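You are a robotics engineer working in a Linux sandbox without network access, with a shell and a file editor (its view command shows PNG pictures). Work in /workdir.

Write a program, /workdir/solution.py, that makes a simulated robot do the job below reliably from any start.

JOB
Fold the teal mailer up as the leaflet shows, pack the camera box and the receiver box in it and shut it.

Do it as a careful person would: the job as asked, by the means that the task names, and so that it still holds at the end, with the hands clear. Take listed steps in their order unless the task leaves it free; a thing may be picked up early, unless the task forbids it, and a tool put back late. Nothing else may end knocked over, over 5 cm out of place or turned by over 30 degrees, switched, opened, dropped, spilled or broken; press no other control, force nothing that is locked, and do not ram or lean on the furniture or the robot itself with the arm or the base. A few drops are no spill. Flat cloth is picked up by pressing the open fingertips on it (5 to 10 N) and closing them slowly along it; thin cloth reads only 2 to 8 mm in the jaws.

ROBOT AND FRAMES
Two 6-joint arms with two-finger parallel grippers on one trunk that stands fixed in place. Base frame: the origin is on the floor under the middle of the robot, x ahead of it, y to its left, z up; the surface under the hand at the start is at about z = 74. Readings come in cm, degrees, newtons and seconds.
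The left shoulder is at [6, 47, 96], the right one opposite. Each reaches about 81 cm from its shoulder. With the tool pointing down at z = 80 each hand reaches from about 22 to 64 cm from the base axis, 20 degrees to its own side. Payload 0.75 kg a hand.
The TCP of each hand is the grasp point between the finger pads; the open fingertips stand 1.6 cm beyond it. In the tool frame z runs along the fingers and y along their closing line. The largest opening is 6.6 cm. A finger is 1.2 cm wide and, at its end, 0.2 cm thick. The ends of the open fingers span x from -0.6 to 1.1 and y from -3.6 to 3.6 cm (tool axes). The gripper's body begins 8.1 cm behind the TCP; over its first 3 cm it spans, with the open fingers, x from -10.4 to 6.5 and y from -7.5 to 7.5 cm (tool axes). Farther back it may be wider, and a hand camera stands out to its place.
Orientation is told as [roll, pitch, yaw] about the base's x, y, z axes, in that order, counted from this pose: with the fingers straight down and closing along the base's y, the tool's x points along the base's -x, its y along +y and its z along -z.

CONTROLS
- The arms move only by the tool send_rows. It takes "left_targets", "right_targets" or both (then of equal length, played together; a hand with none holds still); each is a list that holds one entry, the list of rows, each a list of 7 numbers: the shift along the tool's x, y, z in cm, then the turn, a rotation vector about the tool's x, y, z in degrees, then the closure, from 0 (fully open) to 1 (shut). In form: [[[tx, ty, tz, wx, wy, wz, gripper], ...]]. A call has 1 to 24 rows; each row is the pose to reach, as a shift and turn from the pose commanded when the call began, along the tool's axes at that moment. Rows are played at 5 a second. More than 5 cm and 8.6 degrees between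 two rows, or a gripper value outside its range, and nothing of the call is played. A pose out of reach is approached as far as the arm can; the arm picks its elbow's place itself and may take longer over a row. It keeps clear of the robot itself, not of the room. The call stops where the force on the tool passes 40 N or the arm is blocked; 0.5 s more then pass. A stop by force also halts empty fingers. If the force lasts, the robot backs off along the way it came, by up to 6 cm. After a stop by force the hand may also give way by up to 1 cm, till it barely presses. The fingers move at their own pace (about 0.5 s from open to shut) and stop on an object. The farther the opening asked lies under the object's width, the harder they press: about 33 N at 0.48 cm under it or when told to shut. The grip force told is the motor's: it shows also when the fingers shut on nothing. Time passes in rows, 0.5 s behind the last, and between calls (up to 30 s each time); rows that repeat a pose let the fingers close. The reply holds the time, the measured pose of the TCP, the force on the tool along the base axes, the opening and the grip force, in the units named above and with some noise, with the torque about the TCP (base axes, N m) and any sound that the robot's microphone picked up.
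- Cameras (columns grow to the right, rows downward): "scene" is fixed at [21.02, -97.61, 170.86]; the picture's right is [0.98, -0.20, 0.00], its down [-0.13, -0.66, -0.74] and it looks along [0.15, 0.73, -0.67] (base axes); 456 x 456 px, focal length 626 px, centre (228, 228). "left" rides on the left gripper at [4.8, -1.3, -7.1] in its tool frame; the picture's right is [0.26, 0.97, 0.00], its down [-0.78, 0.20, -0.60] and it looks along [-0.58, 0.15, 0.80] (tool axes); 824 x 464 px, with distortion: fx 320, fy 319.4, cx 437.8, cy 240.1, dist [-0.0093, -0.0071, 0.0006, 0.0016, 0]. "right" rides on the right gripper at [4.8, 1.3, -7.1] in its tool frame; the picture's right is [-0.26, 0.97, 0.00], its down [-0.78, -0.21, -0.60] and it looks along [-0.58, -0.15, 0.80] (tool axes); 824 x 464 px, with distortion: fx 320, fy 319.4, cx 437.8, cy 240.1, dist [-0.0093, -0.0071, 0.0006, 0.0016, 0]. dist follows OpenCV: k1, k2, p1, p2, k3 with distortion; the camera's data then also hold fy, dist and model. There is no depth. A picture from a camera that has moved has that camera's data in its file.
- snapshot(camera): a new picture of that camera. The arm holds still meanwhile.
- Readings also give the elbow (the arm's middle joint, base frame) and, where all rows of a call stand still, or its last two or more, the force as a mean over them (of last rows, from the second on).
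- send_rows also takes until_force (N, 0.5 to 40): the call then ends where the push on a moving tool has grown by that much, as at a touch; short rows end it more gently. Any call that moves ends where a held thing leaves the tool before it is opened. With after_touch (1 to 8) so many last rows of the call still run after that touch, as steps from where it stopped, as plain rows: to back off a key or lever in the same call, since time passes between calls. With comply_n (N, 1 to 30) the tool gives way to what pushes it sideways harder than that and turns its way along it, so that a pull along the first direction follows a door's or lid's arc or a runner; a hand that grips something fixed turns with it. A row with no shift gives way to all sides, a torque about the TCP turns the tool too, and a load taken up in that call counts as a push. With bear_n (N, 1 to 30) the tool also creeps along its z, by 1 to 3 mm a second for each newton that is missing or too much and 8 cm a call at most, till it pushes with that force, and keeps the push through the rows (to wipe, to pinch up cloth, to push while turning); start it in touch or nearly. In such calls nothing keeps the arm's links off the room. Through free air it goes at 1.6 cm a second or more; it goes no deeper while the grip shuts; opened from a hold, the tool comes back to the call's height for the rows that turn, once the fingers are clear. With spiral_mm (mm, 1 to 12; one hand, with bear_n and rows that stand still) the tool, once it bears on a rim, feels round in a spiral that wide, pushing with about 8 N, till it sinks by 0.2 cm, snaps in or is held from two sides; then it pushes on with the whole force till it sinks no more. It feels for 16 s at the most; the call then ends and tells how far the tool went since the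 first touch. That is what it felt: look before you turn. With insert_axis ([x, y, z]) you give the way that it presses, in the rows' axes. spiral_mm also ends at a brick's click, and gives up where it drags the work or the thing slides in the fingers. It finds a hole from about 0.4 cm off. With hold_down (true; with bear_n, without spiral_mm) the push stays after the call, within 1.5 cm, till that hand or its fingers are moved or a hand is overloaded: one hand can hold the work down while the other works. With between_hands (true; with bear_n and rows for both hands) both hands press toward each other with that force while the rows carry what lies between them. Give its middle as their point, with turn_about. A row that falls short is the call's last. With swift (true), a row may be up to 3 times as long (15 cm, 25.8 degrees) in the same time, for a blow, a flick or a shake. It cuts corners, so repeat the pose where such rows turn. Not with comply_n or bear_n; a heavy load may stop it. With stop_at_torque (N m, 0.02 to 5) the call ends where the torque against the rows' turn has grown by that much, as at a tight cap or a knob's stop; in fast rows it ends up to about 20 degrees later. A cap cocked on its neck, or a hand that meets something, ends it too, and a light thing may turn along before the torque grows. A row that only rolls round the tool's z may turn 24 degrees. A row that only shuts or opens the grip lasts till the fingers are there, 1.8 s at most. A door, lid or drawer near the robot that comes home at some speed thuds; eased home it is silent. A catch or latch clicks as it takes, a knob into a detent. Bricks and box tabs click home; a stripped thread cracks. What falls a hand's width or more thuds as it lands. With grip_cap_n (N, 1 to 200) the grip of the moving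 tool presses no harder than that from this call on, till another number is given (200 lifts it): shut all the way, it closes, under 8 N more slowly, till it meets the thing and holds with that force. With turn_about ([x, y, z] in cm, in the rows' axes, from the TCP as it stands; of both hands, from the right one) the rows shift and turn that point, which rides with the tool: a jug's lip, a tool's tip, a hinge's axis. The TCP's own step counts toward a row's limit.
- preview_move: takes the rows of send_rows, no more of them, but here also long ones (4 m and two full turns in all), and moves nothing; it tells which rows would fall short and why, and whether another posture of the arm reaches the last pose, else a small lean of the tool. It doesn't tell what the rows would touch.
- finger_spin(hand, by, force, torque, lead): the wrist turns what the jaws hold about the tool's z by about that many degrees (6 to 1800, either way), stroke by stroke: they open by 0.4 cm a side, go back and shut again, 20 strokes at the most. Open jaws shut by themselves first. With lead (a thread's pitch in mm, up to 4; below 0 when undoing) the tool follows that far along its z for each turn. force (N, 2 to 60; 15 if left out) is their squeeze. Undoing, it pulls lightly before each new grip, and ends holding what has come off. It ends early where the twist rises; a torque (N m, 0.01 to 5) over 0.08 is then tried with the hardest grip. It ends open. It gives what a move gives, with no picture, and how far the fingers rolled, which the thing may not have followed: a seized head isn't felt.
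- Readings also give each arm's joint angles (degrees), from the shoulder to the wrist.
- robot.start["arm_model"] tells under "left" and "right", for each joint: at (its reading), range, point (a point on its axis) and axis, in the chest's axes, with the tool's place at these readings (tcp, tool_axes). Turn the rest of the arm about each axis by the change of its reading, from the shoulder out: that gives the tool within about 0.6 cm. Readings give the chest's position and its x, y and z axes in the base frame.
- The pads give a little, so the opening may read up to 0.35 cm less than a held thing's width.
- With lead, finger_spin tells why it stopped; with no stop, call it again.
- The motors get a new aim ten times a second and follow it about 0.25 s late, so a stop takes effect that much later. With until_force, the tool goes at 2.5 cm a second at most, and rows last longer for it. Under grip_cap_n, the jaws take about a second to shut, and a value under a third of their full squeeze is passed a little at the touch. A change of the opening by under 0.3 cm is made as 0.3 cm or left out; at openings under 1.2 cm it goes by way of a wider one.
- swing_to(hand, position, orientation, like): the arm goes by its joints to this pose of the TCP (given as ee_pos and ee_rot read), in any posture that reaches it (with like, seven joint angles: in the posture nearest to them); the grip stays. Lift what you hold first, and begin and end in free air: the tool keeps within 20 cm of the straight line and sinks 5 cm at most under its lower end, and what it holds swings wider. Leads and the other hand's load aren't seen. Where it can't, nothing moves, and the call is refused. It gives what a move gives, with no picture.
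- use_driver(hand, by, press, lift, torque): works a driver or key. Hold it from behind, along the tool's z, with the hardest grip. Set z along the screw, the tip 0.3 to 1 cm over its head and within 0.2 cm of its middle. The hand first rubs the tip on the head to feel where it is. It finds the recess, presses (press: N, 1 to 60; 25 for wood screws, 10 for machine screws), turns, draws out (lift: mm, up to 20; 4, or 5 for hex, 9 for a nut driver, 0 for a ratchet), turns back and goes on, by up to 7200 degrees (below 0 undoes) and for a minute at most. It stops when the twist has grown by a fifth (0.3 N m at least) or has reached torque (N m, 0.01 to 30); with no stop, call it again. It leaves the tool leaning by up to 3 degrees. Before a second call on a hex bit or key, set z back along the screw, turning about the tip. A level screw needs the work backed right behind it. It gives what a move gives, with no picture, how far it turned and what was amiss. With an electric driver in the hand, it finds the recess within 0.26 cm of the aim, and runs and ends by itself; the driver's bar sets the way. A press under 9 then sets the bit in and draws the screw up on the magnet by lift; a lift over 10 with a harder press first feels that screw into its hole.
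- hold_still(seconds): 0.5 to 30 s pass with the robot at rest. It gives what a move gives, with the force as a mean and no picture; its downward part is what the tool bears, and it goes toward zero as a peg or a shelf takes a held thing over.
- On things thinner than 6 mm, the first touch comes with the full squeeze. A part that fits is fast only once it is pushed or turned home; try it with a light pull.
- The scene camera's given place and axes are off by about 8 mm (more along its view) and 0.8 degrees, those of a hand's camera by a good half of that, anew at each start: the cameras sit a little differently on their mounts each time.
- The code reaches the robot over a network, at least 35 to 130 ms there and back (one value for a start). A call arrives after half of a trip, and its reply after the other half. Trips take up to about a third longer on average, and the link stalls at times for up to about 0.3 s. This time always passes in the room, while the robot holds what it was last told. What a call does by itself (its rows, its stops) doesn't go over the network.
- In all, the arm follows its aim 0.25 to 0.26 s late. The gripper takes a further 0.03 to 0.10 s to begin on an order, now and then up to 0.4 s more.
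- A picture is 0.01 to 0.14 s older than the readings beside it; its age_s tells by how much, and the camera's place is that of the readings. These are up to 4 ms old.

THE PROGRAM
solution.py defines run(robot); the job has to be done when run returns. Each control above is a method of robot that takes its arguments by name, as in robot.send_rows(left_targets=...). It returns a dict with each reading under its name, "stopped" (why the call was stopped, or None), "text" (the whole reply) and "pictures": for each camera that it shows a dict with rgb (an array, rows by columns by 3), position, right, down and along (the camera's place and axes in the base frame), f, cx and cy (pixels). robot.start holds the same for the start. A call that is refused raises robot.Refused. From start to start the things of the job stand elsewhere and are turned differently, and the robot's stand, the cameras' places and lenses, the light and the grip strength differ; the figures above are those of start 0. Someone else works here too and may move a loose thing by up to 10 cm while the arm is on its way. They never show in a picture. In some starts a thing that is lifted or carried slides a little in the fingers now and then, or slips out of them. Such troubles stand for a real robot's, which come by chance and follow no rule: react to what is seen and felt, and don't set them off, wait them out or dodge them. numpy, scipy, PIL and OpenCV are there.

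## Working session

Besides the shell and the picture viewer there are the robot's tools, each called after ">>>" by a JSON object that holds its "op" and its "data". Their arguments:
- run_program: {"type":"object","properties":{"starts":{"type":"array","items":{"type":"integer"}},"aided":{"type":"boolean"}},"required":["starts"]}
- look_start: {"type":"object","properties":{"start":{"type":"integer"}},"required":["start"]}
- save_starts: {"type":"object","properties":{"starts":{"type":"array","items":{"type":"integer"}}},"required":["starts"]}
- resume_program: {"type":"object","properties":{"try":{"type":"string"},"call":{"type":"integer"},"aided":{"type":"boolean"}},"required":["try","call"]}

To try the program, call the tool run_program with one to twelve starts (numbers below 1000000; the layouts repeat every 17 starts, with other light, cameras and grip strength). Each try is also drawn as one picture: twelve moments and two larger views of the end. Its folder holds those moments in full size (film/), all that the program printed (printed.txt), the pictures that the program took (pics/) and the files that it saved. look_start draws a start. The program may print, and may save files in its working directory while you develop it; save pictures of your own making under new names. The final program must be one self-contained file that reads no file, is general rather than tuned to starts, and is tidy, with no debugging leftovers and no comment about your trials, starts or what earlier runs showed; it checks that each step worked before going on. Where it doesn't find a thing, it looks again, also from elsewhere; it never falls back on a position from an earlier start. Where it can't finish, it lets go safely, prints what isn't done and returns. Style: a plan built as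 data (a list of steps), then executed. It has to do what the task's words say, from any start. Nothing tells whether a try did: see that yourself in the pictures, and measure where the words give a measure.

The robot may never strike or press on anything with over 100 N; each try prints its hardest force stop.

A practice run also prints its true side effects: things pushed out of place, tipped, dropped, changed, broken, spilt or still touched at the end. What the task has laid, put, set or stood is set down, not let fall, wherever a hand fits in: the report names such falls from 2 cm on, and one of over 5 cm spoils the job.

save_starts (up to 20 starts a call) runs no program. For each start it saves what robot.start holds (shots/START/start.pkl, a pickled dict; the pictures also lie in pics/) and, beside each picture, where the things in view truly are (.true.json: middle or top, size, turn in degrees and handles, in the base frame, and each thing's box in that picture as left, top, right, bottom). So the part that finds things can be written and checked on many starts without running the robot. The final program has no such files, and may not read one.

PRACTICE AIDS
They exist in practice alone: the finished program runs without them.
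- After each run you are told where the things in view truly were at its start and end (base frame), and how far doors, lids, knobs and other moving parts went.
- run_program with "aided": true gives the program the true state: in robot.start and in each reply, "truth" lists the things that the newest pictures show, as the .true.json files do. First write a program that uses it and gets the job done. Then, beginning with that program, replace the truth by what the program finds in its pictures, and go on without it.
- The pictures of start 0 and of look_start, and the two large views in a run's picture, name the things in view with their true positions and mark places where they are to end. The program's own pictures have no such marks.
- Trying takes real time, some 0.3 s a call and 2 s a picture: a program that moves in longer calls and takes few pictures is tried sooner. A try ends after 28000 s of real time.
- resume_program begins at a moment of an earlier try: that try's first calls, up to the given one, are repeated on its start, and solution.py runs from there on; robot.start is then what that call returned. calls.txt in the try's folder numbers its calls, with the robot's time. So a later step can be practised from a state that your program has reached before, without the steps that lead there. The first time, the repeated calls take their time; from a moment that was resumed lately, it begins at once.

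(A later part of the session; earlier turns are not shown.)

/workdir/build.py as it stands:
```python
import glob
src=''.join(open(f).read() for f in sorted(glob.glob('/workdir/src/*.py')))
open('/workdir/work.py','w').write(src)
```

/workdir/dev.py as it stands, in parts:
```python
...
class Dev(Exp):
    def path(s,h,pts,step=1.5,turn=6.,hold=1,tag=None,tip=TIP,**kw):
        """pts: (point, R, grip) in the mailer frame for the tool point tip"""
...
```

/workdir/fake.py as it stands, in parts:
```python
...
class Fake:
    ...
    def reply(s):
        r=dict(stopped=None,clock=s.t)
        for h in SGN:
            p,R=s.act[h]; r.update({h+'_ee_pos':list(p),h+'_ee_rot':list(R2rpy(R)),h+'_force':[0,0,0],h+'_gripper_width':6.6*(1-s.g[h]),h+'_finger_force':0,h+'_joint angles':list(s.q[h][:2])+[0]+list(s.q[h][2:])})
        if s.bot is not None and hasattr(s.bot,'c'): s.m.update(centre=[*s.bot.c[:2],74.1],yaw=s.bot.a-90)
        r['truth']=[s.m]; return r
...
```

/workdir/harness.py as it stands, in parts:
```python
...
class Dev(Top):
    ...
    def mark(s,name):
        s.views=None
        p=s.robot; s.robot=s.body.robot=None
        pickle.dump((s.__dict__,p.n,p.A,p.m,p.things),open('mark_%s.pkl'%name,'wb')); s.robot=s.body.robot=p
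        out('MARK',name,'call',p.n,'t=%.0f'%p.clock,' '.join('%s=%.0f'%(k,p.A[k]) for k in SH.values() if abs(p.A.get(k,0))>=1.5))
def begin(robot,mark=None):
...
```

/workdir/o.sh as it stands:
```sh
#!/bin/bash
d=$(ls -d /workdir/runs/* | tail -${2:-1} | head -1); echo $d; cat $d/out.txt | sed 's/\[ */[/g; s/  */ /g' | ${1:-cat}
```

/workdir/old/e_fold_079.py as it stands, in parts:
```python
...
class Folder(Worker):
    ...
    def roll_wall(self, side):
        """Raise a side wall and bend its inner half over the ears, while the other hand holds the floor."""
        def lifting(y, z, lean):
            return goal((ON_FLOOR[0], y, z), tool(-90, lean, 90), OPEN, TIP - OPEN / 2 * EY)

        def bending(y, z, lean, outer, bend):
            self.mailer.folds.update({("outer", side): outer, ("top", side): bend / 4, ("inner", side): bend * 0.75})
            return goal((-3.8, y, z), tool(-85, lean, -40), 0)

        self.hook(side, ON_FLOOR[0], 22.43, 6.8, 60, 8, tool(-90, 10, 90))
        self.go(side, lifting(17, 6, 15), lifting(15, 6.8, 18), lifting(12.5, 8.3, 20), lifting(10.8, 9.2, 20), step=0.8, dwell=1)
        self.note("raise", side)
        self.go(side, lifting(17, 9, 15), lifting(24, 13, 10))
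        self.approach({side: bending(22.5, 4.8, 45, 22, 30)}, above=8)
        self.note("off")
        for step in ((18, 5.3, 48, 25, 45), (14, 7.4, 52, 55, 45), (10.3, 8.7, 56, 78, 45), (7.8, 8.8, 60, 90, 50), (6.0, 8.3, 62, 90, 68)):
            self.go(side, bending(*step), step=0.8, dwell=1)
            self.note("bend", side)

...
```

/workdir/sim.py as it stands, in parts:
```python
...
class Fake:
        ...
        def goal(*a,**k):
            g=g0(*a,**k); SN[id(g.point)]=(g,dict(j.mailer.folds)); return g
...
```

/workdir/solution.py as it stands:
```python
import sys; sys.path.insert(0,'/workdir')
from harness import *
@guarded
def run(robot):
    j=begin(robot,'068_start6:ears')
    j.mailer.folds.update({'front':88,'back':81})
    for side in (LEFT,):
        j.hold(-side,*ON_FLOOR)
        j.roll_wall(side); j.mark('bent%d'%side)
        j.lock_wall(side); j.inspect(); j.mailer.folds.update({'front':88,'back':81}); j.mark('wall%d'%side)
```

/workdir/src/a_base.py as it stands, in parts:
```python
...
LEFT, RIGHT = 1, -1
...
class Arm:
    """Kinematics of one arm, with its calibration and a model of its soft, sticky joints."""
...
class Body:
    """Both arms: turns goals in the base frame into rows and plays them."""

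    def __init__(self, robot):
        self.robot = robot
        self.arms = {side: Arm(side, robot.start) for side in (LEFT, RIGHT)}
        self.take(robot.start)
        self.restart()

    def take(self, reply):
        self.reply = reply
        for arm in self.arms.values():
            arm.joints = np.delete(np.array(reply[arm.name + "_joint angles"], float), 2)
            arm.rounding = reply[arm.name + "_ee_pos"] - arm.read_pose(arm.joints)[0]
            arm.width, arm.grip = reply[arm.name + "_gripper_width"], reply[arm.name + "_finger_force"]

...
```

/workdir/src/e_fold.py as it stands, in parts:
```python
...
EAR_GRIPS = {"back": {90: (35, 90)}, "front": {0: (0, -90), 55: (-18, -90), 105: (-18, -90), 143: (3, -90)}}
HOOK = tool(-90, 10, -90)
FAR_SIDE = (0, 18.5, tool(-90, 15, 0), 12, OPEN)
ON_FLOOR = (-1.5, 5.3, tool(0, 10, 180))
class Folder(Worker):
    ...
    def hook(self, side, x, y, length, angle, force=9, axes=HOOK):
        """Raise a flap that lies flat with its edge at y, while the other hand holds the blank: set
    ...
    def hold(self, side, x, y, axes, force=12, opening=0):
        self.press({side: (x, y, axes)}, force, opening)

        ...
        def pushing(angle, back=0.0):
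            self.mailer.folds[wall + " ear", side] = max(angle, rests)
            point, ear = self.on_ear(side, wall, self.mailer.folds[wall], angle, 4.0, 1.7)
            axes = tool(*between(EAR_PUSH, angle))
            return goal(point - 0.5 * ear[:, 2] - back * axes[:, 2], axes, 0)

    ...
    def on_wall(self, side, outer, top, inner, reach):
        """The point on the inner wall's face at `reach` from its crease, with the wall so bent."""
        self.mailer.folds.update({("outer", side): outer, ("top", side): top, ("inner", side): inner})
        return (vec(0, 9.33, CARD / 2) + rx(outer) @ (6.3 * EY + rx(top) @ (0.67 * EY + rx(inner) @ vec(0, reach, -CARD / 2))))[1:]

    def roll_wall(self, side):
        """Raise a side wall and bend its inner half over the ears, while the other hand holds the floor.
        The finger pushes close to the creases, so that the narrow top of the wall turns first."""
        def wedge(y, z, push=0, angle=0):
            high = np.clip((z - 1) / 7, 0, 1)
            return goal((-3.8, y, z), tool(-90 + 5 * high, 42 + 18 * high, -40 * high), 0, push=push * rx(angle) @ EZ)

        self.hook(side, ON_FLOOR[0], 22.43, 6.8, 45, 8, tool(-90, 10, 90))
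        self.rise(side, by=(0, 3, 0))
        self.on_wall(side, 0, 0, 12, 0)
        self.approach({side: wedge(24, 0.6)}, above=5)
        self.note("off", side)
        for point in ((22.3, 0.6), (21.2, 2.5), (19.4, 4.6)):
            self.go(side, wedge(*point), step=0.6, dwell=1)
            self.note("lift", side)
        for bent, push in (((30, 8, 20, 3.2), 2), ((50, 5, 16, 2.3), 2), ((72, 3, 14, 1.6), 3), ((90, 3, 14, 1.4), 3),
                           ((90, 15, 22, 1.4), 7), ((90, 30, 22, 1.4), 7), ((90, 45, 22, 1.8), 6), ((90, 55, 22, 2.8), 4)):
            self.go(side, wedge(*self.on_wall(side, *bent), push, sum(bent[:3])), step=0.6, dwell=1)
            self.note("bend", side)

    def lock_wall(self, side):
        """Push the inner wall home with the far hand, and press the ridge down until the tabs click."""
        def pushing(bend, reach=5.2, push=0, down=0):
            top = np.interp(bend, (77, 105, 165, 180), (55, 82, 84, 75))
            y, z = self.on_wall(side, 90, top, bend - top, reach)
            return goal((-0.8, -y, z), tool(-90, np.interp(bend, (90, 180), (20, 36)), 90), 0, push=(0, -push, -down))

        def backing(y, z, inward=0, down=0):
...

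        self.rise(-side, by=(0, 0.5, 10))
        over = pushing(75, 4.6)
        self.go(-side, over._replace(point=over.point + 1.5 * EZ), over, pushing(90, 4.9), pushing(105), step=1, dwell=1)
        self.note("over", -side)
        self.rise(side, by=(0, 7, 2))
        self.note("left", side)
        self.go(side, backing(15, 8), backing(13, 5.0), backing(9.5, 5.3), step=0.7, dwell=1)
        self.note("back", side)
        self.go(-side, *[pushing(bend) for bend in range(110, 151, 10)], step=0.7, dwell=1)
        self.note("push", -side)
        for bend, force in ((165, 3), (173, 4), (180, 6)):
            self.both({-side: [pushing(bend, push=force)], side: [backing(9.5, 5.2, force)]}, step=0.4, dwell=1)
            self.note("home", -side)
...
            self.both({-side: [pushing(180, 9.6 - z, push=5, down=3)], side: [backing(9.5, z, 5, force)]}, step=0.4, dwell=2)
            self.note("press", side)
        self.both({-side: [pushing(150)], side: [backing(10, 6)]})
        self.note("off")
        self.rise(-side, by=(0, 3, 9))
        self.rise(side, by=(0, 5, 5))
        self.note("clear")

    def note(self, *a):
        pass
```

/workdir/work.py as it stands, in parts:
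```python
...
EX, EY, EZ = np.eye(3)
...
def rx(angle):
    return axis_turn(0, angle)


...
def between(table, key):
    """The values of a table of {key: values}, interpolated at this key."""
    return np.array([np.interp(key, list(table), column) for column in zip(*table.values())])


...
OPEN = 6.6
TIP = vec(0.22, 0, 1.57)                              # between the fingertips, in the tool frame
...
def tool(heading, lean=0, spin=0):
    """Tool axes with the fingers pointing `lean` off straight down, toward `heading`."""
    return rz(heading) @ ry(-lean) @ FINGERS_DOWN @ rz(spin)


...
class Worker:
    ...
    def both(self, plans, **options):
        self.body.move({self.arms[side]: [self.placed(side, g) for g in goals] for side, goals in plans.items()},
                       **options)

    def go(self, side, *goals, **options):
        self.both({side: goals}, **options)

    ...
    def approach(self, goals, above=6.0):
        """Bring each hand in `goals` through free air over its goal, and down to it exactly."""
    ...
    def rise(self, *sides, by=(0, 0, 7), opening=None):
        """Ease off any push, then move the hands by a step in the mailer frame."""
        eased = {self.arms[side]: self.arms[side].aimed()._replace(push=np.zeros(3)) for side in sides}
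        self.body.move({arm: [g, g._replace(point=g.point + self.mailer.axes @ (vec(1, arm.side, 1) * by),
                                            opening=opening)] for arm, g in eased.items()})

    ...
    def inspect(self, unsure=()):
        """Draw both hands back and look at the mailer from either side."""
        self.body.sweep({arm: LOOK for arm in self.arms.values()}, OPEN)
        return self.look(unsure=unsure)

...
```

>>> {"op": "resume_program", "data": {"try": "068_start6", "call": 236, "aided": true}}

```text
start 6: the program ran to its end; ended at 611 s after 48 calls; force stops 0; side effects: none; picture: runs/081_start6/film.png
truly, at the start (base frame, cm): teal mailer middle [33.6, 1.6, 74.1], turned -104.0 degrees; camera box middle [30.4, 32.8, 75.0], turned 107.0 degrees; teal mailer inside top [34.0, 1.5, 74.3], turned -104.0 degrees; receiver box middle [32.2, -37.0, 74.9], turned 0.0 degrees; teal mailer right wall top middle [29.7, -13.9, 74.1], turned to 0.0 degrees (shut 90.0, open 0.0); teal mailer right outer wall middle [30.5, -10.5, 74.1], turned to -0.0 degrees (shut 90.0, open 0.0); teal mailer right inner wall middle [28.8, -17.2, 74.1], turned to 0.0 degrees (shut 90.0, open 0.0); teal mailer right back ear middle [39.2, -11.7, 74.1], turned to 0.0 degrees (shut 90.0, open 0.0); teal mailer right front ear middle [22.4, -7.4, 74.1], turned to -0.0 degrees (shut 90.0, open 0.0); teal mailer left outer wall middle [36.7, 13.7, 74.1], turned to -0.0 degrees (shut 90.0, open 0.0); teal mailer left front ear middle [28.0, 14.9, 74.1], turned to -0.0 degrees (shut 90.0, open 0.0); teal mailer left wall top middle [37.5, 17.1, 74.1], turned to 0.0 degrees (shut 90.0, open 0.0); teal mailer right lid wing middle [48.0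, -12.9, 74.1], turned to 0.0 degrees (shut 90.0, open 0.0); teal mailer back wall middle [42.1, -0.6, 74.1], turned to -0.0 degrees (shut 90.0, open 0.0); teal mailer left inner wall middle [38.4, 20.4, 74.1], turned to 0.0 degrees (shut 90.0, open 0.0); teal mailer front wall middle [25.1, 3.8, 74.1], turned to 0.0 degrees (shut 90.0, open 0.0)
truly, at the end (base frame, cm): teal mailer middle [37.2, 0.3, 74.1], turned -90.0 degrees; camera box middle [30.4, 32.8, 75.0], turned 107.0 degrees; teal mailer inside top [37.6, 0.3, 74.3], turned -90.0 degrees; receiver box middle [32.2, -37.0, 74.9], turned 0.0 degrees; teal mailer right lid wing middle [44.9, -10.3, 85.8], turned to 0.1 degrees (shut 90.0, open 0.0); teal mailer left lid wing middle [45.1, 10.8, 85.8], turned to 0.0 degrees (shut 90.0, open 0.0); teal mailer tuck flap middle [46.5, 0.3, 93.9], turned to -0.0 degrees (shut 90.0, open 0.0); teal mailer left front ear middle [33.9, 10.3, 77.2], turned to 68.3 degrees (shut 90.0, open 0.0); teal mailer right front ear middle [34.0, -9.0, 77.2], turned to 82.2 degrees (shut 90.0, open 0.0); teal mailer left inner wall middle [37.4, 19.3, 75.9], turned to 30.0 degrees (shut 90.0, open 0.0); teal mailer right inner wall middle [37.1, -19.1, 74.2], turned to 0.2 degrees (shut 90.0, open 0.0); teal mailer right back ear middle [40.9, -9.0, 77.6], turned to 83.7 degrees (shut 90.0, open 0.0); teal mailer left back ear middle [41.0, 9.5, 77.6], turned to 85.8 degrees (shut 90.0, open 0.0); teal mailer right wall top middle [37.2, -15.7, 74.2], turned to -0.1 degrees (shut 90.0, open 0.0); teal mailer lid middle [45.0, 0.3, 85.8], turned to -0.0 degrees (shut 90.0, open 0.0); teal mailer left wall top middle [37.3, 16.3, 74.2], turned to 1.1 degrees (shut 90.0, open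 0.0)
truly, parts that move: teal mailer right wall top turns from 90 (shut) to 0 (open) degrees: 0 at the start, -0.1 to 0 on the way, -0.1 at the end; teal mailer right outer wall turns from 90 (shut) to 0 (open) degrees: -0 at the start, -0 to 0.2 on the way, 0 at the end; teal mailer right inner wall turns from 90 (shut) to 0 (open) degrees: 0 at the start, 0 to 0.3 on the way, 0.2 at the end; teal mailer right back ear turns from 90 (shut) to 0 (open) degrees: 0 at the start, 0 to 83.8 on the way, 83.7 at the end; teal mailer right front ear turns from 90 (shut) to 0 (open) degrees: -0 at the start, -0 to 82.3 on the way, 82.2 at the end; teal mailer left outer wall turns from 90 (shut) to 0 (open) degrees: -0 at the start, -0.1 to 0.7 on the way, 0.6 at the end; teal mailer left front ear turns from 90 (shut) to 0 (open) degrees: -0 at the start, -0 to 85.7 on the way, 68.3 at the end; teal mailer left wall top turns from 90 (shut) to 0 (open) degrees: 0 at the start, -0.2 to 15 on the way, 1.1 at the end
```

```bash
cd /workdir && ./o.sh | sed 's/ [LR][FB]e=[0-9]*//g'
```

```text
/workdir/runs/081_start6
248 at l tip[-1.7 22.5 0.2] e[-0.2 0. 0.1] F[-3 13 3] w6.61/0 Lo=0 B=80 Li=0 M=(37.7,0.2,74.1,1.0,0)
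249 arc l tip[-1.7 21. 4.5] e[-0.1 0.5 -0.4] F[0 8 -1] w6.61/0 Lt=15 Li=26
253 off l tip[-3.8 24. 0.5] e[-0. 0. -0.1] F[-3 1 3] w0.00/22 Lt=0 Li=7
254 lift l tip[-3.4 22.9 0.5] e[0.4 0.6 -0.1] F[-3 7 5] w0.00/21 
255 lift l tip[-3.5 21.9 2.2] e[0.3 0.7 -0.3] F[4 4 -5] w0.00/22 Lt=3 Li=11 M=(37.7,0.1,74.1,1.0,0)
256 lift l tip[-3.2 20.8 4.5] e[0.6 1.4 -0.1] F[0 13 3] w0.00/22 Lt=9 Li=26 M=(37.8,0.0,74.1,1.0,0)
257 bend l tip[-3. 17.2 7. ] e[0.8 0. 0.7] F[1 3 4] w0.00/22 Lt=10 Li=65
258 bend l tip[-3.9 14.3 8.1] e[-0.1 -0.3 0.5] F[-2 2 -2] w0.00/22 Lt=1 Li=30
259 bend l tip[-4.1 11.4 8.4] e[-0.3 -0.3 0. ] F[-4 3 4] w0.00/21 M=(37.9,0.0,74.1,1.0,0)
260 bend l tip[-4.1 8.8 8.5] e[-0.3 -0.2 -0. ] F[-3 4 3] w0.00/22 
261 bend l tip[-4.7 8.1 7.9] e[-0.9 -0.3 -0.4] F[-3 3 3] w0.00/22 
262 bend l tip[-4.6 7.9 7.4] e[-0.8 -0.1 -0.6] F[-2 4 3] w0.00/22 
263 bend l tip[-4.4 7.6 7. ] e[-0.6 0.3 -0.7] F[-3 3 2] w0.00/22 
264 bend l tip[-4.3 6.5 7. ] e[-0.5 0.4 -0.6] F[-3 3 3] w0.00/22 
MARK bent1 call 264 t=574 Li=30 F=88 B=80
266 over r tip[-0.9 -3.4 5.2] e[-0.1 0.2 -0.2] F[2 -3 1] w0.00/22 
267 left l tip[-3.9 13.3 9.5] e[-0.1 0.2 -0.1] F[3 -3 -6] w0.00/22 
268 back l tip[-1.2 9. 6.2] e[0.1 0.2 -0.1] F[-2 3 4] w4.58/0 
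269 push r tip[-0.8 -5.6 2. ] e[-0. 0.3 -0.1] F[-4 6 3] w0.00/22 
270 home r tip[-1.6 -7.7 1.8] e[-0.8 -0.5 0.2] F[-4 5 3] w0.00/21 
271 home r tip[-1.8 -8.7 1.6] e[-1. -0.8 0.2] F[-5 6 3] w0.00/22
272 home r tip[-1.6 -9. 1.5] e[-0.8 -0.5 0. ] F[-5 11 4] w0.00/22
273 press l tip[-1.9 8.2 5.8] e[-0.7 -0.6 0. ] F[-2 3 6] w4.62/0 F=89 M=(37.7,0.0,74.1,1.0,0)
274 press l tip[-2.1 8.5 4.9] e[-0.8 -0.3 -0.5] F[1 1 10] w4.65/1 M=(37.7,0.0,74.2,2.0,0)
275 press l tip[-2. 8.5 4.8] e[-0.7 -0.3 -0.4] F[0 2 16] w4.72/3 F=90
276 press l tip[-1.7 8.6 4.7] e[-0.5 -0.2 -0.4] F[2 2 21] w4.76/4 Lo=1 F=92 M=(37.6,0.0,74.2,2.0,1)
277 press l tip[-1.7 8.7 4.6] e[-0.5 -0.1 -0.4] F[1 1 27] w4.83/6 
278 off F=89 M=(37.2,0.3,74.1,0.0,0)
280 clear 
284 look [36.7 0.2 -0.4] d [-0.5 -0.1 -0.4] n 406 F=79/89 B=79/80/68/86 Lo=95/1 Lt=84/1 Li=66/30/82/84 0.3s
MARK wall1 call 284 t=0 Li=30 F=89 B=80
```

```bash
cd /workdir && python3 - <<'E'
s=open('src/e_fold.py').read()
s=s.replace("22.43, 6.8, 45, 8, tool(-90, 10, 90))\n        self.rise(side, by=(0, 3, 0))\n        self.on_wall(side, 0, 0, 12, 0)","22.43, 6.8, 60, 8, tool(-90, 10, 90))\n        self.rise(side, by=(0, 4, 0))\n        self.on_wall(side, 0, 0, 20, 0)")
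s=s.replace("((22.3, 0.6), (21.2, 2.5), (19.4, 4.6))","((21.4, 0.6), (20.7, 2.3), (19.6, 4.0), (18.2, 5.3))")
s=s.replace("""(((30, 8, 20, 3.2), 2), ((50, 5, 16, 2.3), 2), ((72, 3, 14, 1.6), 3), ((90, 3, 14, 1.4), 3),
                           ((90, 15, 22, 1.4), 7), ((90, 30, 22, 1.4), 7), ((90, 45, 22, 1.8), 6), ((90, 55, 22, 2.8), 4)):""",
"""(((30, 8, 30, 3.2), 2), ((50, 5, 26, 2.3), 2), ((72, 3, 24, 1.6), 3), ((90, 3, 24, 1.3), 3),
                           ((90, 15, 36, 1.2), 7), ((90, 30, 36, 1.2), 7), ((90, 42, 36, 1.4), 6), ((90, 48, 34, 2.2), 4)):""")
s=s.replace("(77, 105, 165, 180), (55, 82, 84, 75)","(82, 115, 165, 180), (48, 80, 84, 75)").replace("pushing(75, 4.6)","pushing(82, 4.6)").replace("pushing(90, 4.9), pushing(105)","pushing(95, 4.9), pushing(108)")
open('src/e_fold.py','w').write(s)
E
python3 build.py; python3 sim.py
```

```text
rise:684 lock_wall:930 run:10 {r rail-Li: 0.5}
lock_wall:941 run:10 {hands finger/rail: 1.4, r cam-Lid: 1.1, hands tip/finger: 0.8}
lock_wall:944 run:10 {r cam-Lid: 1.1, hands finger/rail: 1.7, hands tip/finger: 0.6, r cam-B: 1.1}
lock_wall:946 run:10 {r cam-Lid: 1.2}
calls 40 rows 312
```

>>> {"op": "resume_program", "data": {"try": "068_start6", "call": 236, "aided": true}}

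```text
start 6: the program ran to its end; ended at 613 s after 49 calls; force stops 0; side effects: none; picture: runs/082_start6/film.png
truly, at the start (base frame, cm): teal mailer middle [33.6, 1.6, 74.1], turned -104.0 degrees; camera box middle [30.4, 32.8, 75.0], turned 107.0 degrees; teal mailer inside top [34.0, 1.5, 74.3], turned -104.0 degrees; receiver box middle [32.2, -37.0, 74.9], turned 0.0 degrees; teal mailer right wall top middle [29.7, -13.9, 74.1], turned to 0.0 degrees (shut 90.0, open 0.0); teal mailer right outer wall middle [30.5, -10.5, 74.1], turned to -0.0 degrees (shut 90.0, open 0.0); teal mailer right inner wall middle [28.8, -17.2, 74.1], turned to 0.0 degrees (shut 90.0, open 0.0); teal mailer right back ear middle [39.2, -11.7, 74.1], turned to 0.0 degrees (shut 90.0, open 0.0); teal mailer right front ear middle [22.4, -7.4, 74.1], turned to -0.0 degrees (shut 90.0, open 0.0); teal mailer left outer wall middle [36.7, 13.7, 74.1], turned to -0.0 degrees (shut 90.0, open 0.0); teal mailer left front ear middle [28.0, 14.9, 74.1], turned to -0.0 degrees (shut 90.0, open 0.0); teal mailer left wall top middle [37.5, 17.1, 74.1], turned to 0.0 degrees (shut 90.0, open 0.0); teal mailer right lid wing middle [48.0, -12.9, 74.1], turned to 0.0 degrees (shut 90.0, open 0.0); teal mailer back wall middle [42.1, -0.6, 74.1], turned to -0.0 degrees (shut 90.0, open 0.0); teal mailer left inner wall middle [38.4, 20.4, 74.1], turned to 0.0 degrees (shut 90.0, open 0.0); teal mailer front wall middle [25.1, 3.8, 74.1], turned to 0.0 degrees (shut 90.0, open 0.0)
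truly, at the end (base frame, cm): teal mailer middle [37.3, 1.0, 74.1], turned -90.0 degrees; camera box middle [30.4, 32.8, 75.0], turned 107.0 degrees; teal mailer inside top [37.7, 1.0, 74.3], turned -90.0 degrees; receiver box middle [32.2, -37.0, 74.9], turned 0.0 degrees; teal mailer left lid wing middle [43.5, 11.5, 86.0], turned to 0.0 degrees (shut 90.0, open 0.0); teal mailer right lid wing middle [43.4, -9.6, 86.0], turned to 0.1 degrees (shut 90.0, open 0.0); teal mailer tuck flap middle [43.9, 0.9, 94.2], turned to -0.0 degrees (shut 90.0, open 0.0); teal mailer left wall top middle [37.3, 10.0, 80.4], turned to 93.8 degrees (shut 90.0, open 0.0); teal mailer left front ear middle [34.1, 10.0, 77.2], turned to 89.5 degrees (shut 90.0, open 0.0); teal mailer right front ear middle [33.9, -8.3, 77.2], turned to 82.2 degrees (shut 90.0, open 0.0); teal mailer left outer wall middle [37.3, 10.3, 77.3], turned to 89.6 degrees (shut 90.0, open 0.0); teal mailer lid middle [43.4, 0.9, 85.9], turned to -0.9 degrees (shut 90.0, open 0.0); teal mailer left inner wall middle [37.3, 9.6, 77.3], turned to 85.6 degrees (shut 90.0, open 0.0); teal mailer right inner wall middle [37.1, -18.4, 74.2], turned to 0.2 degrees (shut 90.0, open 0.0); teal mailer left back ear middle [40.6, 10.0, 77.3], turned to 89.5 degrees (shut 90.0, open 0.0); teal mailer right back ear middle [40.5, -8.3, 77.3], turned to 83.7 degrees (shut 90.0, open 0.0)
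truly, parts that move: teal mailer right wall top turns from 90 (shut) to 0 (open) degrees: 0 at the start, -0.1 to 0 on the way, -0.1 at the end; teal mailer right outer wall turns from 90 (shut) to 0 (open) degrees: -0 at the start, -0 to 0.2 on the way, 0.1 at the end; teal mailer right inner wall turns from 90 (shut) to 0 (open) degrees: 0 at the start, 0 to 0.3 on the way, 0.2 at the end; teal mailer right back ear turns from 90 (shut) to 0 (open) degrees: 0 at the start, 0 to 83.8 on the way, 83.7 at the end; teal mailer right front ear turns from 90 (shut) to 0 (open) degrees: -0 at the start, -0 to 82.3 on the way, 82.2 at the end; teal mailer left outer wall turns from 90 (shut) to 0 (open) degrees: -0 at the start, -0 to 90.8 on the way, 89.6 at the end; teal mailer left front ear turns from 90 (shut) to 0 (open) degrees: -0 at the start, -0 to 104.2 on the way, 89.5 at the end; teal mailer left wall top turns from 90 (shut) to 0 (open) degrees: 0 at the start, -0.1 to 94.4 on the way, 93.8 at the end
```

```bash
cd /workdir && ./o.sh | sed 's/ [LR][FB]e=[0-9]*//g'
```

```text
/workdir/runs/082_start6
248 at l tip[-1.7 22.5 0.2] e[-0.2 0. 0.1] F[-2 10 2] w6.61/1 Lo=0 Li=0 M=(37.7,0.2,74.1,1.0,0)
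249 arc l tip[-2. 19.3 5.6] e[-0.5 0.3 -0.4] F[-2 4 0] w6.61/0 Lo=8 Lt=13 Li=37 M=(37.7,0.1,74.1,1.0,0)
253 off l tip[-3.7 24. 0.6] e[0.1 -0. 0. ] F[0 0 -4] w0.00/22 Lo=0 Lt=2 B=80 Li=15
254 lift l tip[-3.7 22.1 0.5] e[0.1 0.7 -0.1] F[-10 11 12] w0.00/22 Li=16
255 lift l tip[-3.8 21.2 2.1] e[0. 0.5 -0.2] F[3 1 -5] w0.00/22 Lt=8 Li=27
256 lift l tip[-3.9 20. 3.7] e[-0.1 0.4 -0.3] F[4 1 -6] w0.00/22 Lo=4 Lt=11 Li=33
257 lift l tip[-3.9 18.5 5.1] e[-0.1 0.3 -0.2] F[2 0 -4] w0.00/22 Lo=12 Lt=14 Li=36
258 bend l tip[-4.2 16.7 6.3] e[-0.4 0. -0.3] F[1 2 -7] w0.00/22 Lo=29 Lt=11 Li=30
259 bend l tip[-3.8 14.3 7.7] e[-0. -0. -0.1] F[1 0 -4] w0.00/22 Lo=48 Lt=10 Li=27
260 bend l tip[-4. 11.3 8.4] e[-0.2 -0.1 -0. ] F[-3 5 4] w0.00/22 Lo=71 Lt=8 Li=24
261 bend l tip[-4.1 8.8 8.1] e[-0.3 -0. -0.2] F[-3 4 5] w0.00/22 Lo=90 Lt=6 Li=21
262 bend l tip[-4.1 8.4 7.9] e[-0.3 0.1 -0. ] F[-5 10 11] w0.00/22 Lo=91 Lt=20 Li=22 F=87
263 bend l tip[-4.1 8. 7.7] e[-0.3 0.1 0. ] F[-4 6 12] w0.00/22 Lt=44
264 bend l tip[-4. 7.7 7.4] e[-0.2 0.2 0. ] F[-3 5 12] w0.00/22 Lt=66 B=81 Li=24
265 bend l tip[-3.8 7. 7.2] e[-0. 0.3 -0.1] F[-2 5 8] w0.00/22 Lo=90 Lt=69 Li=30 F=88
MARK bent1 call 265 t=576 Lo=90 Lt=69 Li=30 F=88 B=81
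267 over r tip[-0.9 -3.7 5.2] e[-0.1 0. 0. ] F[2 -5 2] w0.00/22 Lt=72 Li=36
268 left l tip[-3.8 13.8 9.2] e[-0. 0.2 -0.2] F[5 -3 -5] w0.00/22 Lo=88 Lt=75 Li=34
269 back l tip[-1.3 9. 6.2] e[-0.1 0.2 -0.1] F[-3 3 3] w4.58/0
270 push r tip[-0.6 -5.7 2.2] e[0.2 0.3 0.1] F[-4 5 5] w0.00/22 Lt=76 Li=70 M=(37.9,0.4,74.1,0.0,0)
271 home r tip[-1.1 -7.3 1.7] e[-0.3 -0.2 0.1] F[-4 7 4] w0.00/22 Lo=89 Lt=75 B=82 Li=91 M=(37.8,0.3,74.1,0.0,0)
272 home r tip[-0.9 -7.9 1.5] e[-0.1 -0. 0.1] F[-4 10 4] w0.00/22 Lo=90 Lt=72 Li=100 M=(37.8,0.4,74.1,-1.0,0)
273 home r tip[-0.8 -8.7 1.5] e[-0. -0.1 0.1] F[-5 13 4] w0.00/22 Lt=69 Li=111 M=(37.7,0.4,74.2,-2.0,0)
274 press l tip[-1.5 8.7 5.6] e[-0.3 -0.1 -0.2] F[-2 4 4] w4.62/2 M=(37.5,0.4,74.2,-1.0,0)
275 press l tip[-1.4 8.7 5.4] e[-0.2 -0.1 0. ] F[1 5 15] w4.76/4 Lt=73 B=83 Li=107 M=(37.5,0.4,74.1,-1.0,0)
 NOTE 276 heard : click, click
276 press l tip[-1.5 8.7 5.3] e[-0.2 -0.1 0.1] F[0 4 20] w4.79/6 Lt=80 Li=101 M=(37.5,0.4,74.2,-1.0,0)
277 press l tip[-1.5 8.6 5.1] e[-0.2 -0.2 0. ] F[0 2 26] w4.87/7 Lt=94 B=88 Li=86 M=(37.4,0.4,74.2,-1.0,0)
278 press l tip[-1.5 8.6 5.1] e[-0.2 -0.2 0. ] F[-1 2 32] w4.87/8 
279 off Lid=-1 M=(37.2,1.0,74.1,0.0,0)
281 clear M=(37.3,1.0,74.1,0.0,0)
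285 look [36.7 0.9 -0.5] d [-0.6 -0.1 -0.5] n 421 F=87/88 B=87/88/90/90 Lo=89/90 Lt=83/94 Li=67/86/82/84 0.3s
MARK wall1 call 285 t=0 Lo=90 Lt=94 Li=86 F=88 B=88
```

```bash
cd /workdir && python3 - <<'E'
s=open('src/a_base.py').read()
s=s.replace("""        self.arms = {side: Arm(side, robot.start) for side in (LEFT, RIGHT)}
""","""        self.arms = {side: Arm(side, robot.start) for side in (LEFT, RIGHT)}
""")
s=s.replace('''    """Both arms: turns goals in the base frame into rows and plays them."""
''','''    """Both arms: turns goals in the base frame into rows and plays them."""
    clicks = 0
''')
s=s.replace("""        self.reply = reply
""","""        self.reply = reply
        self.clicks += str(reply.get("heard")).count("click")
""")
open('src/a_base.py','w').write(s)
s=open('src/e_fold.py').read()
s=s.replace("(21.4, 0.6), (20.7, 2.3)","(21.7, 0.6), (20.8, 2.3)")
s=s.replace("""            self.note("press", side)
""","""            self.note("press", side)
            if force >= 20 and self.body.clicks >= clicks + 2:
                break
""").replace("""        self.rise(-side, by=(0, 0.5, 10))
""","""        clicks = self.body.clicks
        self.rise(-side, by=(0, 0.5, 10))
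""")
open('src/e_fold.py','w').write(s)
E
python3 build.py; cat > solution.py <<'E'
import sys; sys.path.insert(0,'/workdir')
from harness import *
@guarded
def run(robot):
    j=begin(robot,'082_start6:wall1')
    j.mailer.folds.update({'front':88,'back':87,('outer',1):90,('top',1):90,('inner',1):90})
    for side in (RIGHT,):
        j.hold(-side,*ON_FLOOR)
        j.roll_wall(side); j.mark('bent%d'%side)
        j.lock_wall(side); j.mailer.folds.update({('outer',side):90,('top',side):90,('inner',side):90}); j.inspect(); j.mark('wall%d'%side)
E
python3 sim.py
```

```text
rise:686 lock_wall:933 run:10 {l rail-Ri: 0.5}
lock_wall:935 run:10 {l cam-Lid: 0.7, l cam-T: 0.9}
lock_wall:941 run:10 {l cam-Lid: 0.5, l cam-T: 1.0}
lock_wall:944 run:10 {l cam-Lid: 0.4, hands rail/finger: 1.4, l cam-B: 0.7, hands finger/tip: 0.8}
lock_wall:947 run:10 {l cam-B: 0.5, l cam-Lid: 0.4, hands rail/finger: 1.7, hands finger/tip: 0.6}
lock_wall:951 run:10 {l cam-B: 1.2, l cam-Lid: 0.4}
rise:686 lock_wall:953 run:10 {l cam-Lid: 0.5, l cam-T: 0.9}
inspect:711 run:10 {l cam-T: 1.1}
calls 40 rows 311
```

>>> {"op": "resume_program", "data": {"try": "082_start6", "call": 285, "aided": true}}

```text
start 6: the program ran to its end; ended at 702 s after 48 calls; force stops 0; side effects: none; picture: runs/083_start6/film.png
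truly, at the start (base frame, cm): teal mailer middle [33.6, 1.6, 74.1], turned -104.0 degrees; camera box middle [30.4, 32.8, 75.0], turned 107.0 degrees; teal mailer inside top [34.0, 1.5, 74.3], turned -104.0 degrees; receiver box middle [32.2, -37.0, 74.9], turned 0.0 degrees; teal mailer right wall top middle [29.7, -13.9, 74.1], turned to 0.0 degrees (shut 90.0, open 0.0); teal mailer right outer wall middle [30.5, -10.5, 74.1], turned to -0.0 degrees (shut 90.0, open 0.0); teal mailer right inner wall middle [28.8, -17.2, 74.1], turned to 0.0 degrees (shut 90.0, open 0.0); teal mailer right back ear middle [39.2, -11.7, 74.1], turned to 0.0 degrees (shut 90.0, open 0.0); teal mailer right front ear middle [22.4, -7.4, 74.1], turned to -0.0 degrees (shut 90.0, open 0.0); teal mailer left outer wall middle [36.7, 13.7, 74.1], turned to -0.0 degrees (shut 90.0, open 0.0); teal mailer left front ear middle [28.0, 14.9, 74.1], turned to -0.0 degrees (shut 90.0, open 0.0); teal mailer left wall top middle [37.5, 17.1, 74.1], turned to 0.0 degrees (shut 90.0, open 0.0); teal mailer right lid wing middle [48.0, -12.9, 74.1], turned to 0.0 degrees (shut 90.0, open 0.0); teal mailer back wall middle [42.1, -0.6, 74.1], turned to -0.0 degrees (shut 90.0, open 0.0); teal mailer left inner wall middle [38.4, 20.4, 74.1], turned to 0.0 degrees (shut 90.0, open 0.0); teal mailer front wall middle [25.1, 3.8, 74.1], turned to 0.0 degrees (shut 90.0, open 0.0)
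truly, at the end (base frame, cm): teal mailer middle [36.3, 3.5, 74.1], turned -74.0 degrees; camera box middle [30.4, 32.8, 75.0], turned 107.0 degrees; teal mailer inside top [36.7, 3.6, 74.3], turned -74.0 degrees; receiver box middle [32.2, -37.0, 74.9], turned 0.0 degrees; teal mailer left lid wing middle [39.3, 15.3, 86.0], turned to 0.0 degrees (shut 90.0, open 0.0); teal mailer tuck flap middle [42.7, 5.3, 94.2], turned to -0.0 degrees (shut 90.0, open 0.0); teal mailer left wall top middle [33.8, 12.1, 80.4], turned to 92.9 degrees (shut 90.0, open 0.0); teal mailer lid middle [42.3, 5.2, 85.9], turned to -0.9 degrees (shut 90.0, open 0.0); teal mailer right lid wing middle [45.2, -4.9, 86.0], turned to 0.1 degrees (shut 90.0, open 0.0); teal mailer left outer wall middle [33.7, 12.4, 77.3], turned to 89.6 degrees (shut 90.0, open 0.0); teal mailer right inner wall middle [39.2, -6.4, 81.2], turned to 43.5 degrees (shut 90.0, open 0.0); teal mailer left inner wall middle [33.9, 11.8, 77.3], turned to 86.4 degrees (shut 90.0, open 0.0); teal mailer right wall top middle [40.0, -9.1, 79.4], turned to 57.6 degrees (shut 90.0, open 0.0); teal mailer right front ear middle [35.7, -6.3, 77.3], turned to 84.8 degrees (shut 90.0, open 0.0); teal mailer right outer wall middle [39.5, -7.4, 76.6], turned to 51.6 degrees (shut 90.0, open 0.0); teal mailer front wall middle [30.8, 1.8, 77.3], turned to 87.6 degrees (shut 90.0, open 0.0)
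truly, parts that move: teal mailer right wall top turns from 90 (shut) to 0 (open) degrees: 0 at the start, -0.1 to 98.3 on the way, 57.6 at the end; teal mailer right outer wall turns from 90 (shut) to 0 (open) degrees: -0 at the start, -0.1 to 90.4 on the way, 51.6 at the end; teal mailer right inner wall turns from 90 (shut) to 0 (open) degrees: 0 at the start, 0 to 80.1 on the way, 43.5 at the end; teal mailer right back ear turns from 90 (shut) to 0 (open) degrees: 0 at the start, 0 to 90.1 on the way, 84.8 at the end; teal mailer right front ear turns from 90 (shut) to 0 (open) degrees: -0 at the start, -0 to 90.1 on the way, 84.8 at the end; teal mailer left outer wall turns from 90 (shut) to 0 (open) degrees: -0 at the start, -0 to 90.8 on the way, 89.6 at the end; teal mailer left front ear turns from 90 (shut) to 0 (open) degrees: -0 at the start, -0 to 104.2 on the way, 89.5 at the end; teal mailer left wall top turns from 90 (shut) to 0 (open) degrees: 0 at the start, -0.1 to 94.4 on the way, 92.9 at the end
```

```bash
cd /workdir && ./o.sh | sed 's/ [LR][FB]e=[0-9]*//g'
```

```text
/workdir/runs/083_start6
296 at r tip[-1.6 22.4 0. ] e[-0.1 -0. 0. ] F[-5 14 2] w6.61/0 M=(37.2,1.0,74.1,0.0,0)
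297 arc r tip[-2.4 18.8 5.5] e[-0.9 -0.3 -0.4] F[-3 2 -1] w6.58/0 Rt=5 Ri=3
301 off r tip[-3.8 24. 0.6] e[0. 0. 0.] F[-3 1 2] w0.00/22 
302 lift r tip[-3.7 22.8 0.5] e[0.1 1.1 -0.1] F[-12 18 18] w0.00/22 Rt=6 Ri=4 M=(37.3,1.0,74.1,0.0,0)
303 lift r tip[-3.2 22.2 1.7] e[0.6 1.4 -0.6] F[1 13 -1] w0.00/22 Rt=11 Ri=10 M=(37.5,1.2,74.1,1.0,0)
304 lift r tip[-3.5 20.2 3.8] e[0.3 0.6 -0.2] F[4 4 -4] w0.00/22 Rt=26 Ri=21 M=(37.5,1.3,74.1,1.0,0)
305 lift r tip[-3.8 18.6 5. ] e[0. 0.4 -0.3] F[2 1 -4] w0.00/22 Rt=31 Ro=8
306 bend r tip[-4.1 16.8 6.4] e[-0.3 0.2 -0.2] F[0 1 -5] w0.00/22 Rt=27 Ro=26 Ri=17
307 bend r tip[-3.9 14.2 7.8] e[-0.1 -0.1 -0. ] F[-1 2 -1] w0.00/22 Rt=24 Ro=47 Ri=15
308 bend r tip[-4.1 11.1 8.3] e[-0.3 -0.3 -0.1] F[-3 5 3] w0.00/22 Rt=21 Ro=71 Ri=12
309 bend r tip[-4.2 8.6 8.3] e[-0.4 -0.3 -0.1] F[-2 3 3] w0.00/22 Rt=17 Ro=90 Ri=10
310 bend r tip[-4.1 8.2 7.9] e[-0.3 -0.2 -0.1] F[-4 6 9] w0.00/22 Rt=37 Ri=12
311 bend r tip[-4.2 7.8 7.5] e[-0.4 -0.1 -0.1] F[-2 4 10] w0.00/22 Rt=63 Ri=13
312 bend r tip[-4.2 7.6 7. ] e[-0.4 0.1 -0.4] F[-2 3 8] w0.00/22 Rt=92
313 bend r tip[-4.1 6.8 6.9] e[-0.3 0.1 -0.5] F[-4 3 6] w0.00/22 Rt=90 Ri=12
MARK bent-1 call 313 t=664 Lo=90 Lt=94 Li=86 Ro=90 Rt=90 Ri=12 F=88 B=88
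315 over l tip[-1. -3.7 5.1] e[-0.2 -0. -0.1] F[1 -1 3] w0.00/22 Rt=94 Ri=15
316 left r tip[-3.7 13.9 9.3] e[0.1 0.2 -0.1] F[4 -3 -6] w0.00/22 
317 back r tip[-1.3 8.8 6.2] e[-0.1 0. -0.1] F[-3 3 3] w4.58/0 
318 push l tip[-0.8 -5.6 2.1] e[0. 0.3 0. ] F[-4 6 4] w0.00/22 Rt=98 Ro=89 Ri=48 M=(37.7,1.1,74.1,1.0,0)
319 home l tip[-0.8 -7. 1.6] e[0. 0.2 0.1] F[-5 11 4] w0.00/22 Ri=63 M=(37.7,1.0,74.1,3.0,0)
320 home l tip[-0.5 -7.5 1.6] e[0.3 0.4 0.2] F[-5 14 6] w0.00/22 Rt=94 Ro=90 Ri=68 Lid=0 M=(37.6,0.5,74.1,6.0,0)
321 home l tip[-0.3 -8.2 1.8] e[0.5 0.3 0.4] F[-5 17 7] w0.00/22 Rt=87 Ri=76 M=(37.4,0.1,74.2,10.0,0)
322 press r tip[-0.7 9.3 5.3] e[0.5 0.5 -0.5] F[-2 9 4] w4.65/2 Ri=77 M=(37.3,0.2,74.1,10.0,0)
323 press r tip[-0.7 9.4 4.9] e[0.5 0.6 -0.5] F[-1 9 13] w4.72/4 Rt=85 Ri=80 M=(37.2,0.1,74.1,11.0,0)
324 press r tip[-0.7 9.4 4.7] e[0.6 0.6 -0.4] F[1 9 19] w4.83/6 Rt=88 Ro=89 Ri=77
325 press r tip[-0.7 9.4 4.6] e[0.5 0.6 -0.5] F[0 8 25] w4.87/8 
326 press r tip[-0.7 9.4 4.6] e[0.5 0.6 -0.5] F[4 5 28] w4.90/8 M=(37.2,0.1,74.2,11.0,0)
327 off Rt=77 Ro=87 Ri=60 B=87 F=87 Lid=-1 M=(36.5,0.5,74.2,21.0,0)
329 clear Rt=58 Ro=52 Ri=44 Lt=93 B=88 F=88 M=(36.3,3.5,74.1,16.0,0)
333 look [35.8 3.4 16.4] d [-0.5 -0.1 0.4] n 341 F=88/88 B=87/88/90/90 Lo=88/90 Lt=90/93 Li=90/86/85/85 Ro=95/52 Rt=91/58 Ri=90/44 0.4s
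MARK wall-1 call 333 t=0 Lo=90 Lt=93 Li=86 Ro=52 Rt=58 Ri=44 F=88 B=88
```

```bash
cd /workdir && cp src/e_fold.py old/e_fold_083.py && python3 - <<'E'
s=open('src/e_fold.py').read()
a=s.index("    def roll_wall"); b=s.index("    def note")
s=s[:a]+'''    def roll_wall(self, side):
        """Raise a side wall and bend its inner half over the ears, while the other hand holds the floor.
        The finger pushes close to the creases, so that the narrow top of the wall turns first."""
        def scoop(y, z, push=(0, 0, 0), opening=OPEN):
            high = np.clip((z - 2) / 5, 0, 1)
            return goal((ON_FLOOR[0] - 2.3 * high, y, z), tool(-90 + 5 * high, 46 + 8 * high, 90), opening, TIP - opening / 2 * EY, push)

        self.hook(side, ON_FLOOR[0], 22.43, 6.8, 35, 10, tool(-90, 10, 90))
        self.rise(side, by=(0, 3, 0))
        self.on_wall(side, 0, 4, 6, 0)
        self.approach({side: scoop(23.8, 0.7)}, above=3)
        self.note("off", side)
        self.go(side, scoop(23.6, 0.1, -2 * EZ), scoop(21.4, 0.1, -2 * EZ), step=0.4, dwell=1)
        self.note("under", side, TIP - OPEN / 2 * EY)
        for point in ((19.8, 0.2), (19.3, 2.3), (18.3, 4.6)):
            self.go(side, scoop(*point), step=0.6, dwell=1)
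            self.note("lift", side, TIP - OPEN / 2 * EY)
        for bent, push in (((30, 8, 20, 3.2), 2), ((50, 5, 18, 2.3), 2), ((72, 3, 16, 1.6), 3), ((90, 3, 16, 1.3), 3),
                           ((90, 20, 22, 1.3), 6), ((90, 40, 22, 1.4), 6), ((90, 52, 22, 1.8), 5), ((90, 60, 22, 2.4), 4)):
            self.go(side, scoop(*self.on_wall(side, *bent), push * rx(sum(bent[:3])) @ EZ), step=0.6, dwell=1)
            self.note("bend", side, TIP - OPEN / 2 * EY)
        self.go(side, scoop(*self.on_wall(side, *bent), push * rx(sum(bent[:3])) @ EZ, 0), step=0.6, dwell=3)
        self.note("shut", side)

    def lock_wall(self, side):
        """Push the inner wall home with the far hand, and press the ridge down until the tabs click."""
        def pushing(bend, reach=5.2, push=0, down=0):
            top, x, heading, lean = between(INNER_PUSH, bend)
            y, z = self.on_wall(side, 90, top, bend - top, reach)
            return goal((x, -y, z), tool(heading, lean, 180 + heading), 0, push=(0, -push, -down))

        def backing(y, z, inward=0, down=0):
            return goal((0.8, y, z), tool(-85, 62, -40), 4.6, TIP + (-0.5, 2.3, 0), (0, -inward, -down))

        clicks = self.body.clicks
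        self.rise(-side, by=(0, 0.5, 10))
        over = pushing(82, 4.6)
        self.go(-side, over._replace(point=over.point + 1.5 * EZ), over, pushing(95, 4.9), pushing(108), step=1, dwell=1)
        self.note("over", -side)
        self.rise(side, by=(0, 9, 3))
        self.note("left", side)
        self.approach({side: backing(14, 5.3)}, above=2)
        self.go(side, backing(9.5, 5.3), step=0.7, dwell=1)
        self.note("back", side)
        self.go(-side, *[pushing(bend) for bend in range(110, 151, 10)], step=0.7, dwell=1)
        self.note("push", -side)
        for bend, force in ((163, 4), (171, 8), (177, 12), (180, 14)):
            self.both({-side: [pushing(bend, push=force, down=-force / 5)], side: [backing(9.5, 5.2, force, force / 5)]}, step=0.4, dwell=1)
            self.note("home", -side)
        for z, force in ((4.8, 4), (4.4, 10), (4.2, 15), (4.1, 20), (4.1, 25)):
            self.both({-side: [pushing(180, 9.6 - z, push=6, down=3)], side: [backing(9.5, z, 6, force)]}, step=0.4, dwell=2)
            self.note("press", side)
            if force >= 20 and self.body.clicks >= clicks + 2:
                break
        self.both({-side: [pushing(180, 5.4)], side: [backing(9.5, 5.2)]})
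        self.both({-side: [pushing(160)], side: [backing(11, 6)]})
        self.note("off")
        self.rise(-side, by=(-1, 3, 9))
        self.rise(side, by=(0, 5, 5))
        self.note("clear")

'''+s[b:]
s=s.replace("HOOK = tool(","INNER_PUSH = {82: (60, -0.8, -80, 20), 108: (80, -0.4, -76, 25), 160: (84, 0.5, -70, 34), 180: (72, 0.5, -70, 36)}\nHOOK = tool(")
open('src/e_fold.py','w').write(s)
E
python3 build.py; python3 sim.py
```

```text
roll_wall:924 run:9 {hands rail/tip: 2.0}
rise:686 lock_wall:938 run:10 {l rail-Ri: 0.5}
lock_wall:940 run:10 {hands rail/rail: 1.4, l cam-Lid: 1.2}
lock_wall:947 run:10 {l cam-Lid: 0.9, hands rail/finger: 2.3}
lock_wall:950 run:10 {l cam-Lid: 0.9, hands rail/finger: 0.5, hands finger/tip: 0.7}
lock_wall:953 run:10 {l cam-Lid: 0.9, hands rail/finger: 0.6, hands finger/tip: 0.4}
lock_wall:957 run:10 {l cam-Lid: 0.9, hands rail/finger: 0.4, hands finger/tip: 0.5}
lock_wall:958 run:10 {l cam-Lid: 0.9, hands rail/tip: 2.4}
rise:686 lock_wall:960 run:10 {l cam-Lid: 0.9, hands rail/tip: 2.4}
calls 45 rows 390
```

```bash
cd /workdir && for p in "0.4, -76, 40" "0.4, -74, 42" "0.3, -78, 38" "0.4, -72, 44"; do sed -i -E "s/160: \(84, [^)]*\), 180: \(72, [^)]*\)/160: (84, $p), 180: (72, $p)/" src/e_fold.py; python3 build.py; echo $p; python3 sim.py | sed -n 4,6p; done
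```

```text
0.4, -76, 40
lock_wall:947 run:10 {l cam-Lid: 0.7}
lock_wall:950 run:10 {l cam-Lid: 0.5, l lim5: 0.2, hands rail/finger: 1.3}
lock_wall:953 run:10 {l cam-Lid: 0.5, hands rail/finger: 1.5, hands finger/tip: 0.9, l cam-B: 1.0}
0.4, -74, 42
lock_wall:947 run:10 {l cam-Lid: 0.9, l lim5: 4.1}
lock_wall:950 run:10 {l lim5: -4.6, l cam-Lid: 0.8, l jump: 358.3, l q4: 12.8, l mount-F: 0.9, hands rail/finger: 1.5}
lock_wall:953 run:10 {l lim5: -3.9, l cam-Lid: 0.8, hands rail/finger: 1.7, l q4: 12.9, l mount-F: 1.0, l cam-B: 1.1}
0.3, -78, 38
lock_wall:947 run:10 {l cam-Lid: 0.6}
lock_wall:950 run:10 {l cam-Lid: 0.4, hands rail/finger: 1.2, hands finger/tip: 0.9}
lock_wall:953 run:10 {l cam-Lid: 0.4, hands rail/finger: 1.4, hands finger/tip: 0.8, l cam-B: 1.0}
0.4, -72, 44
lock_wall:947 run:10 {l cam-Lid: 1.1, l lim5: -5.2, l jump: 349.8, l q4: 12.4}
lock_wall:950 run:10 {l q4: 10.4, l lim5: 2.0, l cam-Lid: 1.1, l mount-F: 0.6, hands rail/finger: 1.8}
lock_wall:953 run:10 {l q4: 10.3, l mount-F: 0.8, l cam-Lid: 1.1, hands rail/finger: 1.9, l lim5: 5.7}
```

```bash
cd /workdir && p="0.3, -77, 35"; sed -i -E "s/160: \(84, [^)]*\), 180: \(72, [^)]*\)/160: (84, $p), 180: (72, $p)/; s/108: \(80, -0.4, -76, 25\)/108: (80, -0.4, -78, 25)/" src/e_fold.py; python3 build.py; python3 sim.py; V="l cam-Lid" python3 sim.py | awk 'NR%25==0' | sed 's/{.*} //' | cut -c1-150
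```

```text
roll_wall:924 run:9 {hands rail/tip: 2.0}
rise:686 lock_wall:938 run:10 {l rail-Ri: 0.5}
lock_wall:940 run:10 {hands rail/rail: 1.4, l cam-Lid: 1.0}
lock_wall:947 run:10 {l cam-Lid: 0.5}
lock_wall:950 run:10 {l cam-Lid: 0.4, hands rail/finger: 0.8, hands finger/tip: 0.6}
lock_wall:953 run:10 {l cam-Lid: 0.4, hands rail/finger: 0.9, hands finger/tip: 0.5}
lock_wall:957 run:10 {l cam-Lid: 0.4, hands rail/finger: 0.6, hands finger/tip: 0.5}
lock_wall:958 run:10 {l cam-Lid: 0.4}
rise:686 lock_wall:960 run:10 {l cam-Lid: 0.4}
calls 45 rows 391
l cam-Lid 0.4 [([57, 49, 79, 31, 22, -152], [0.3, -7.7, 1.5]), ([36, 34, 121, 118, 46, -114], [-1.2, 8.8, 6.2])]
l cam-Lid 0.4 [([58, 50, 76, 29, 22, -149], [0.3, -8.5, 1.2]), ([36, 36, 120, 119, 47, -115], [-1.2, 8.8, 5.1])]
```

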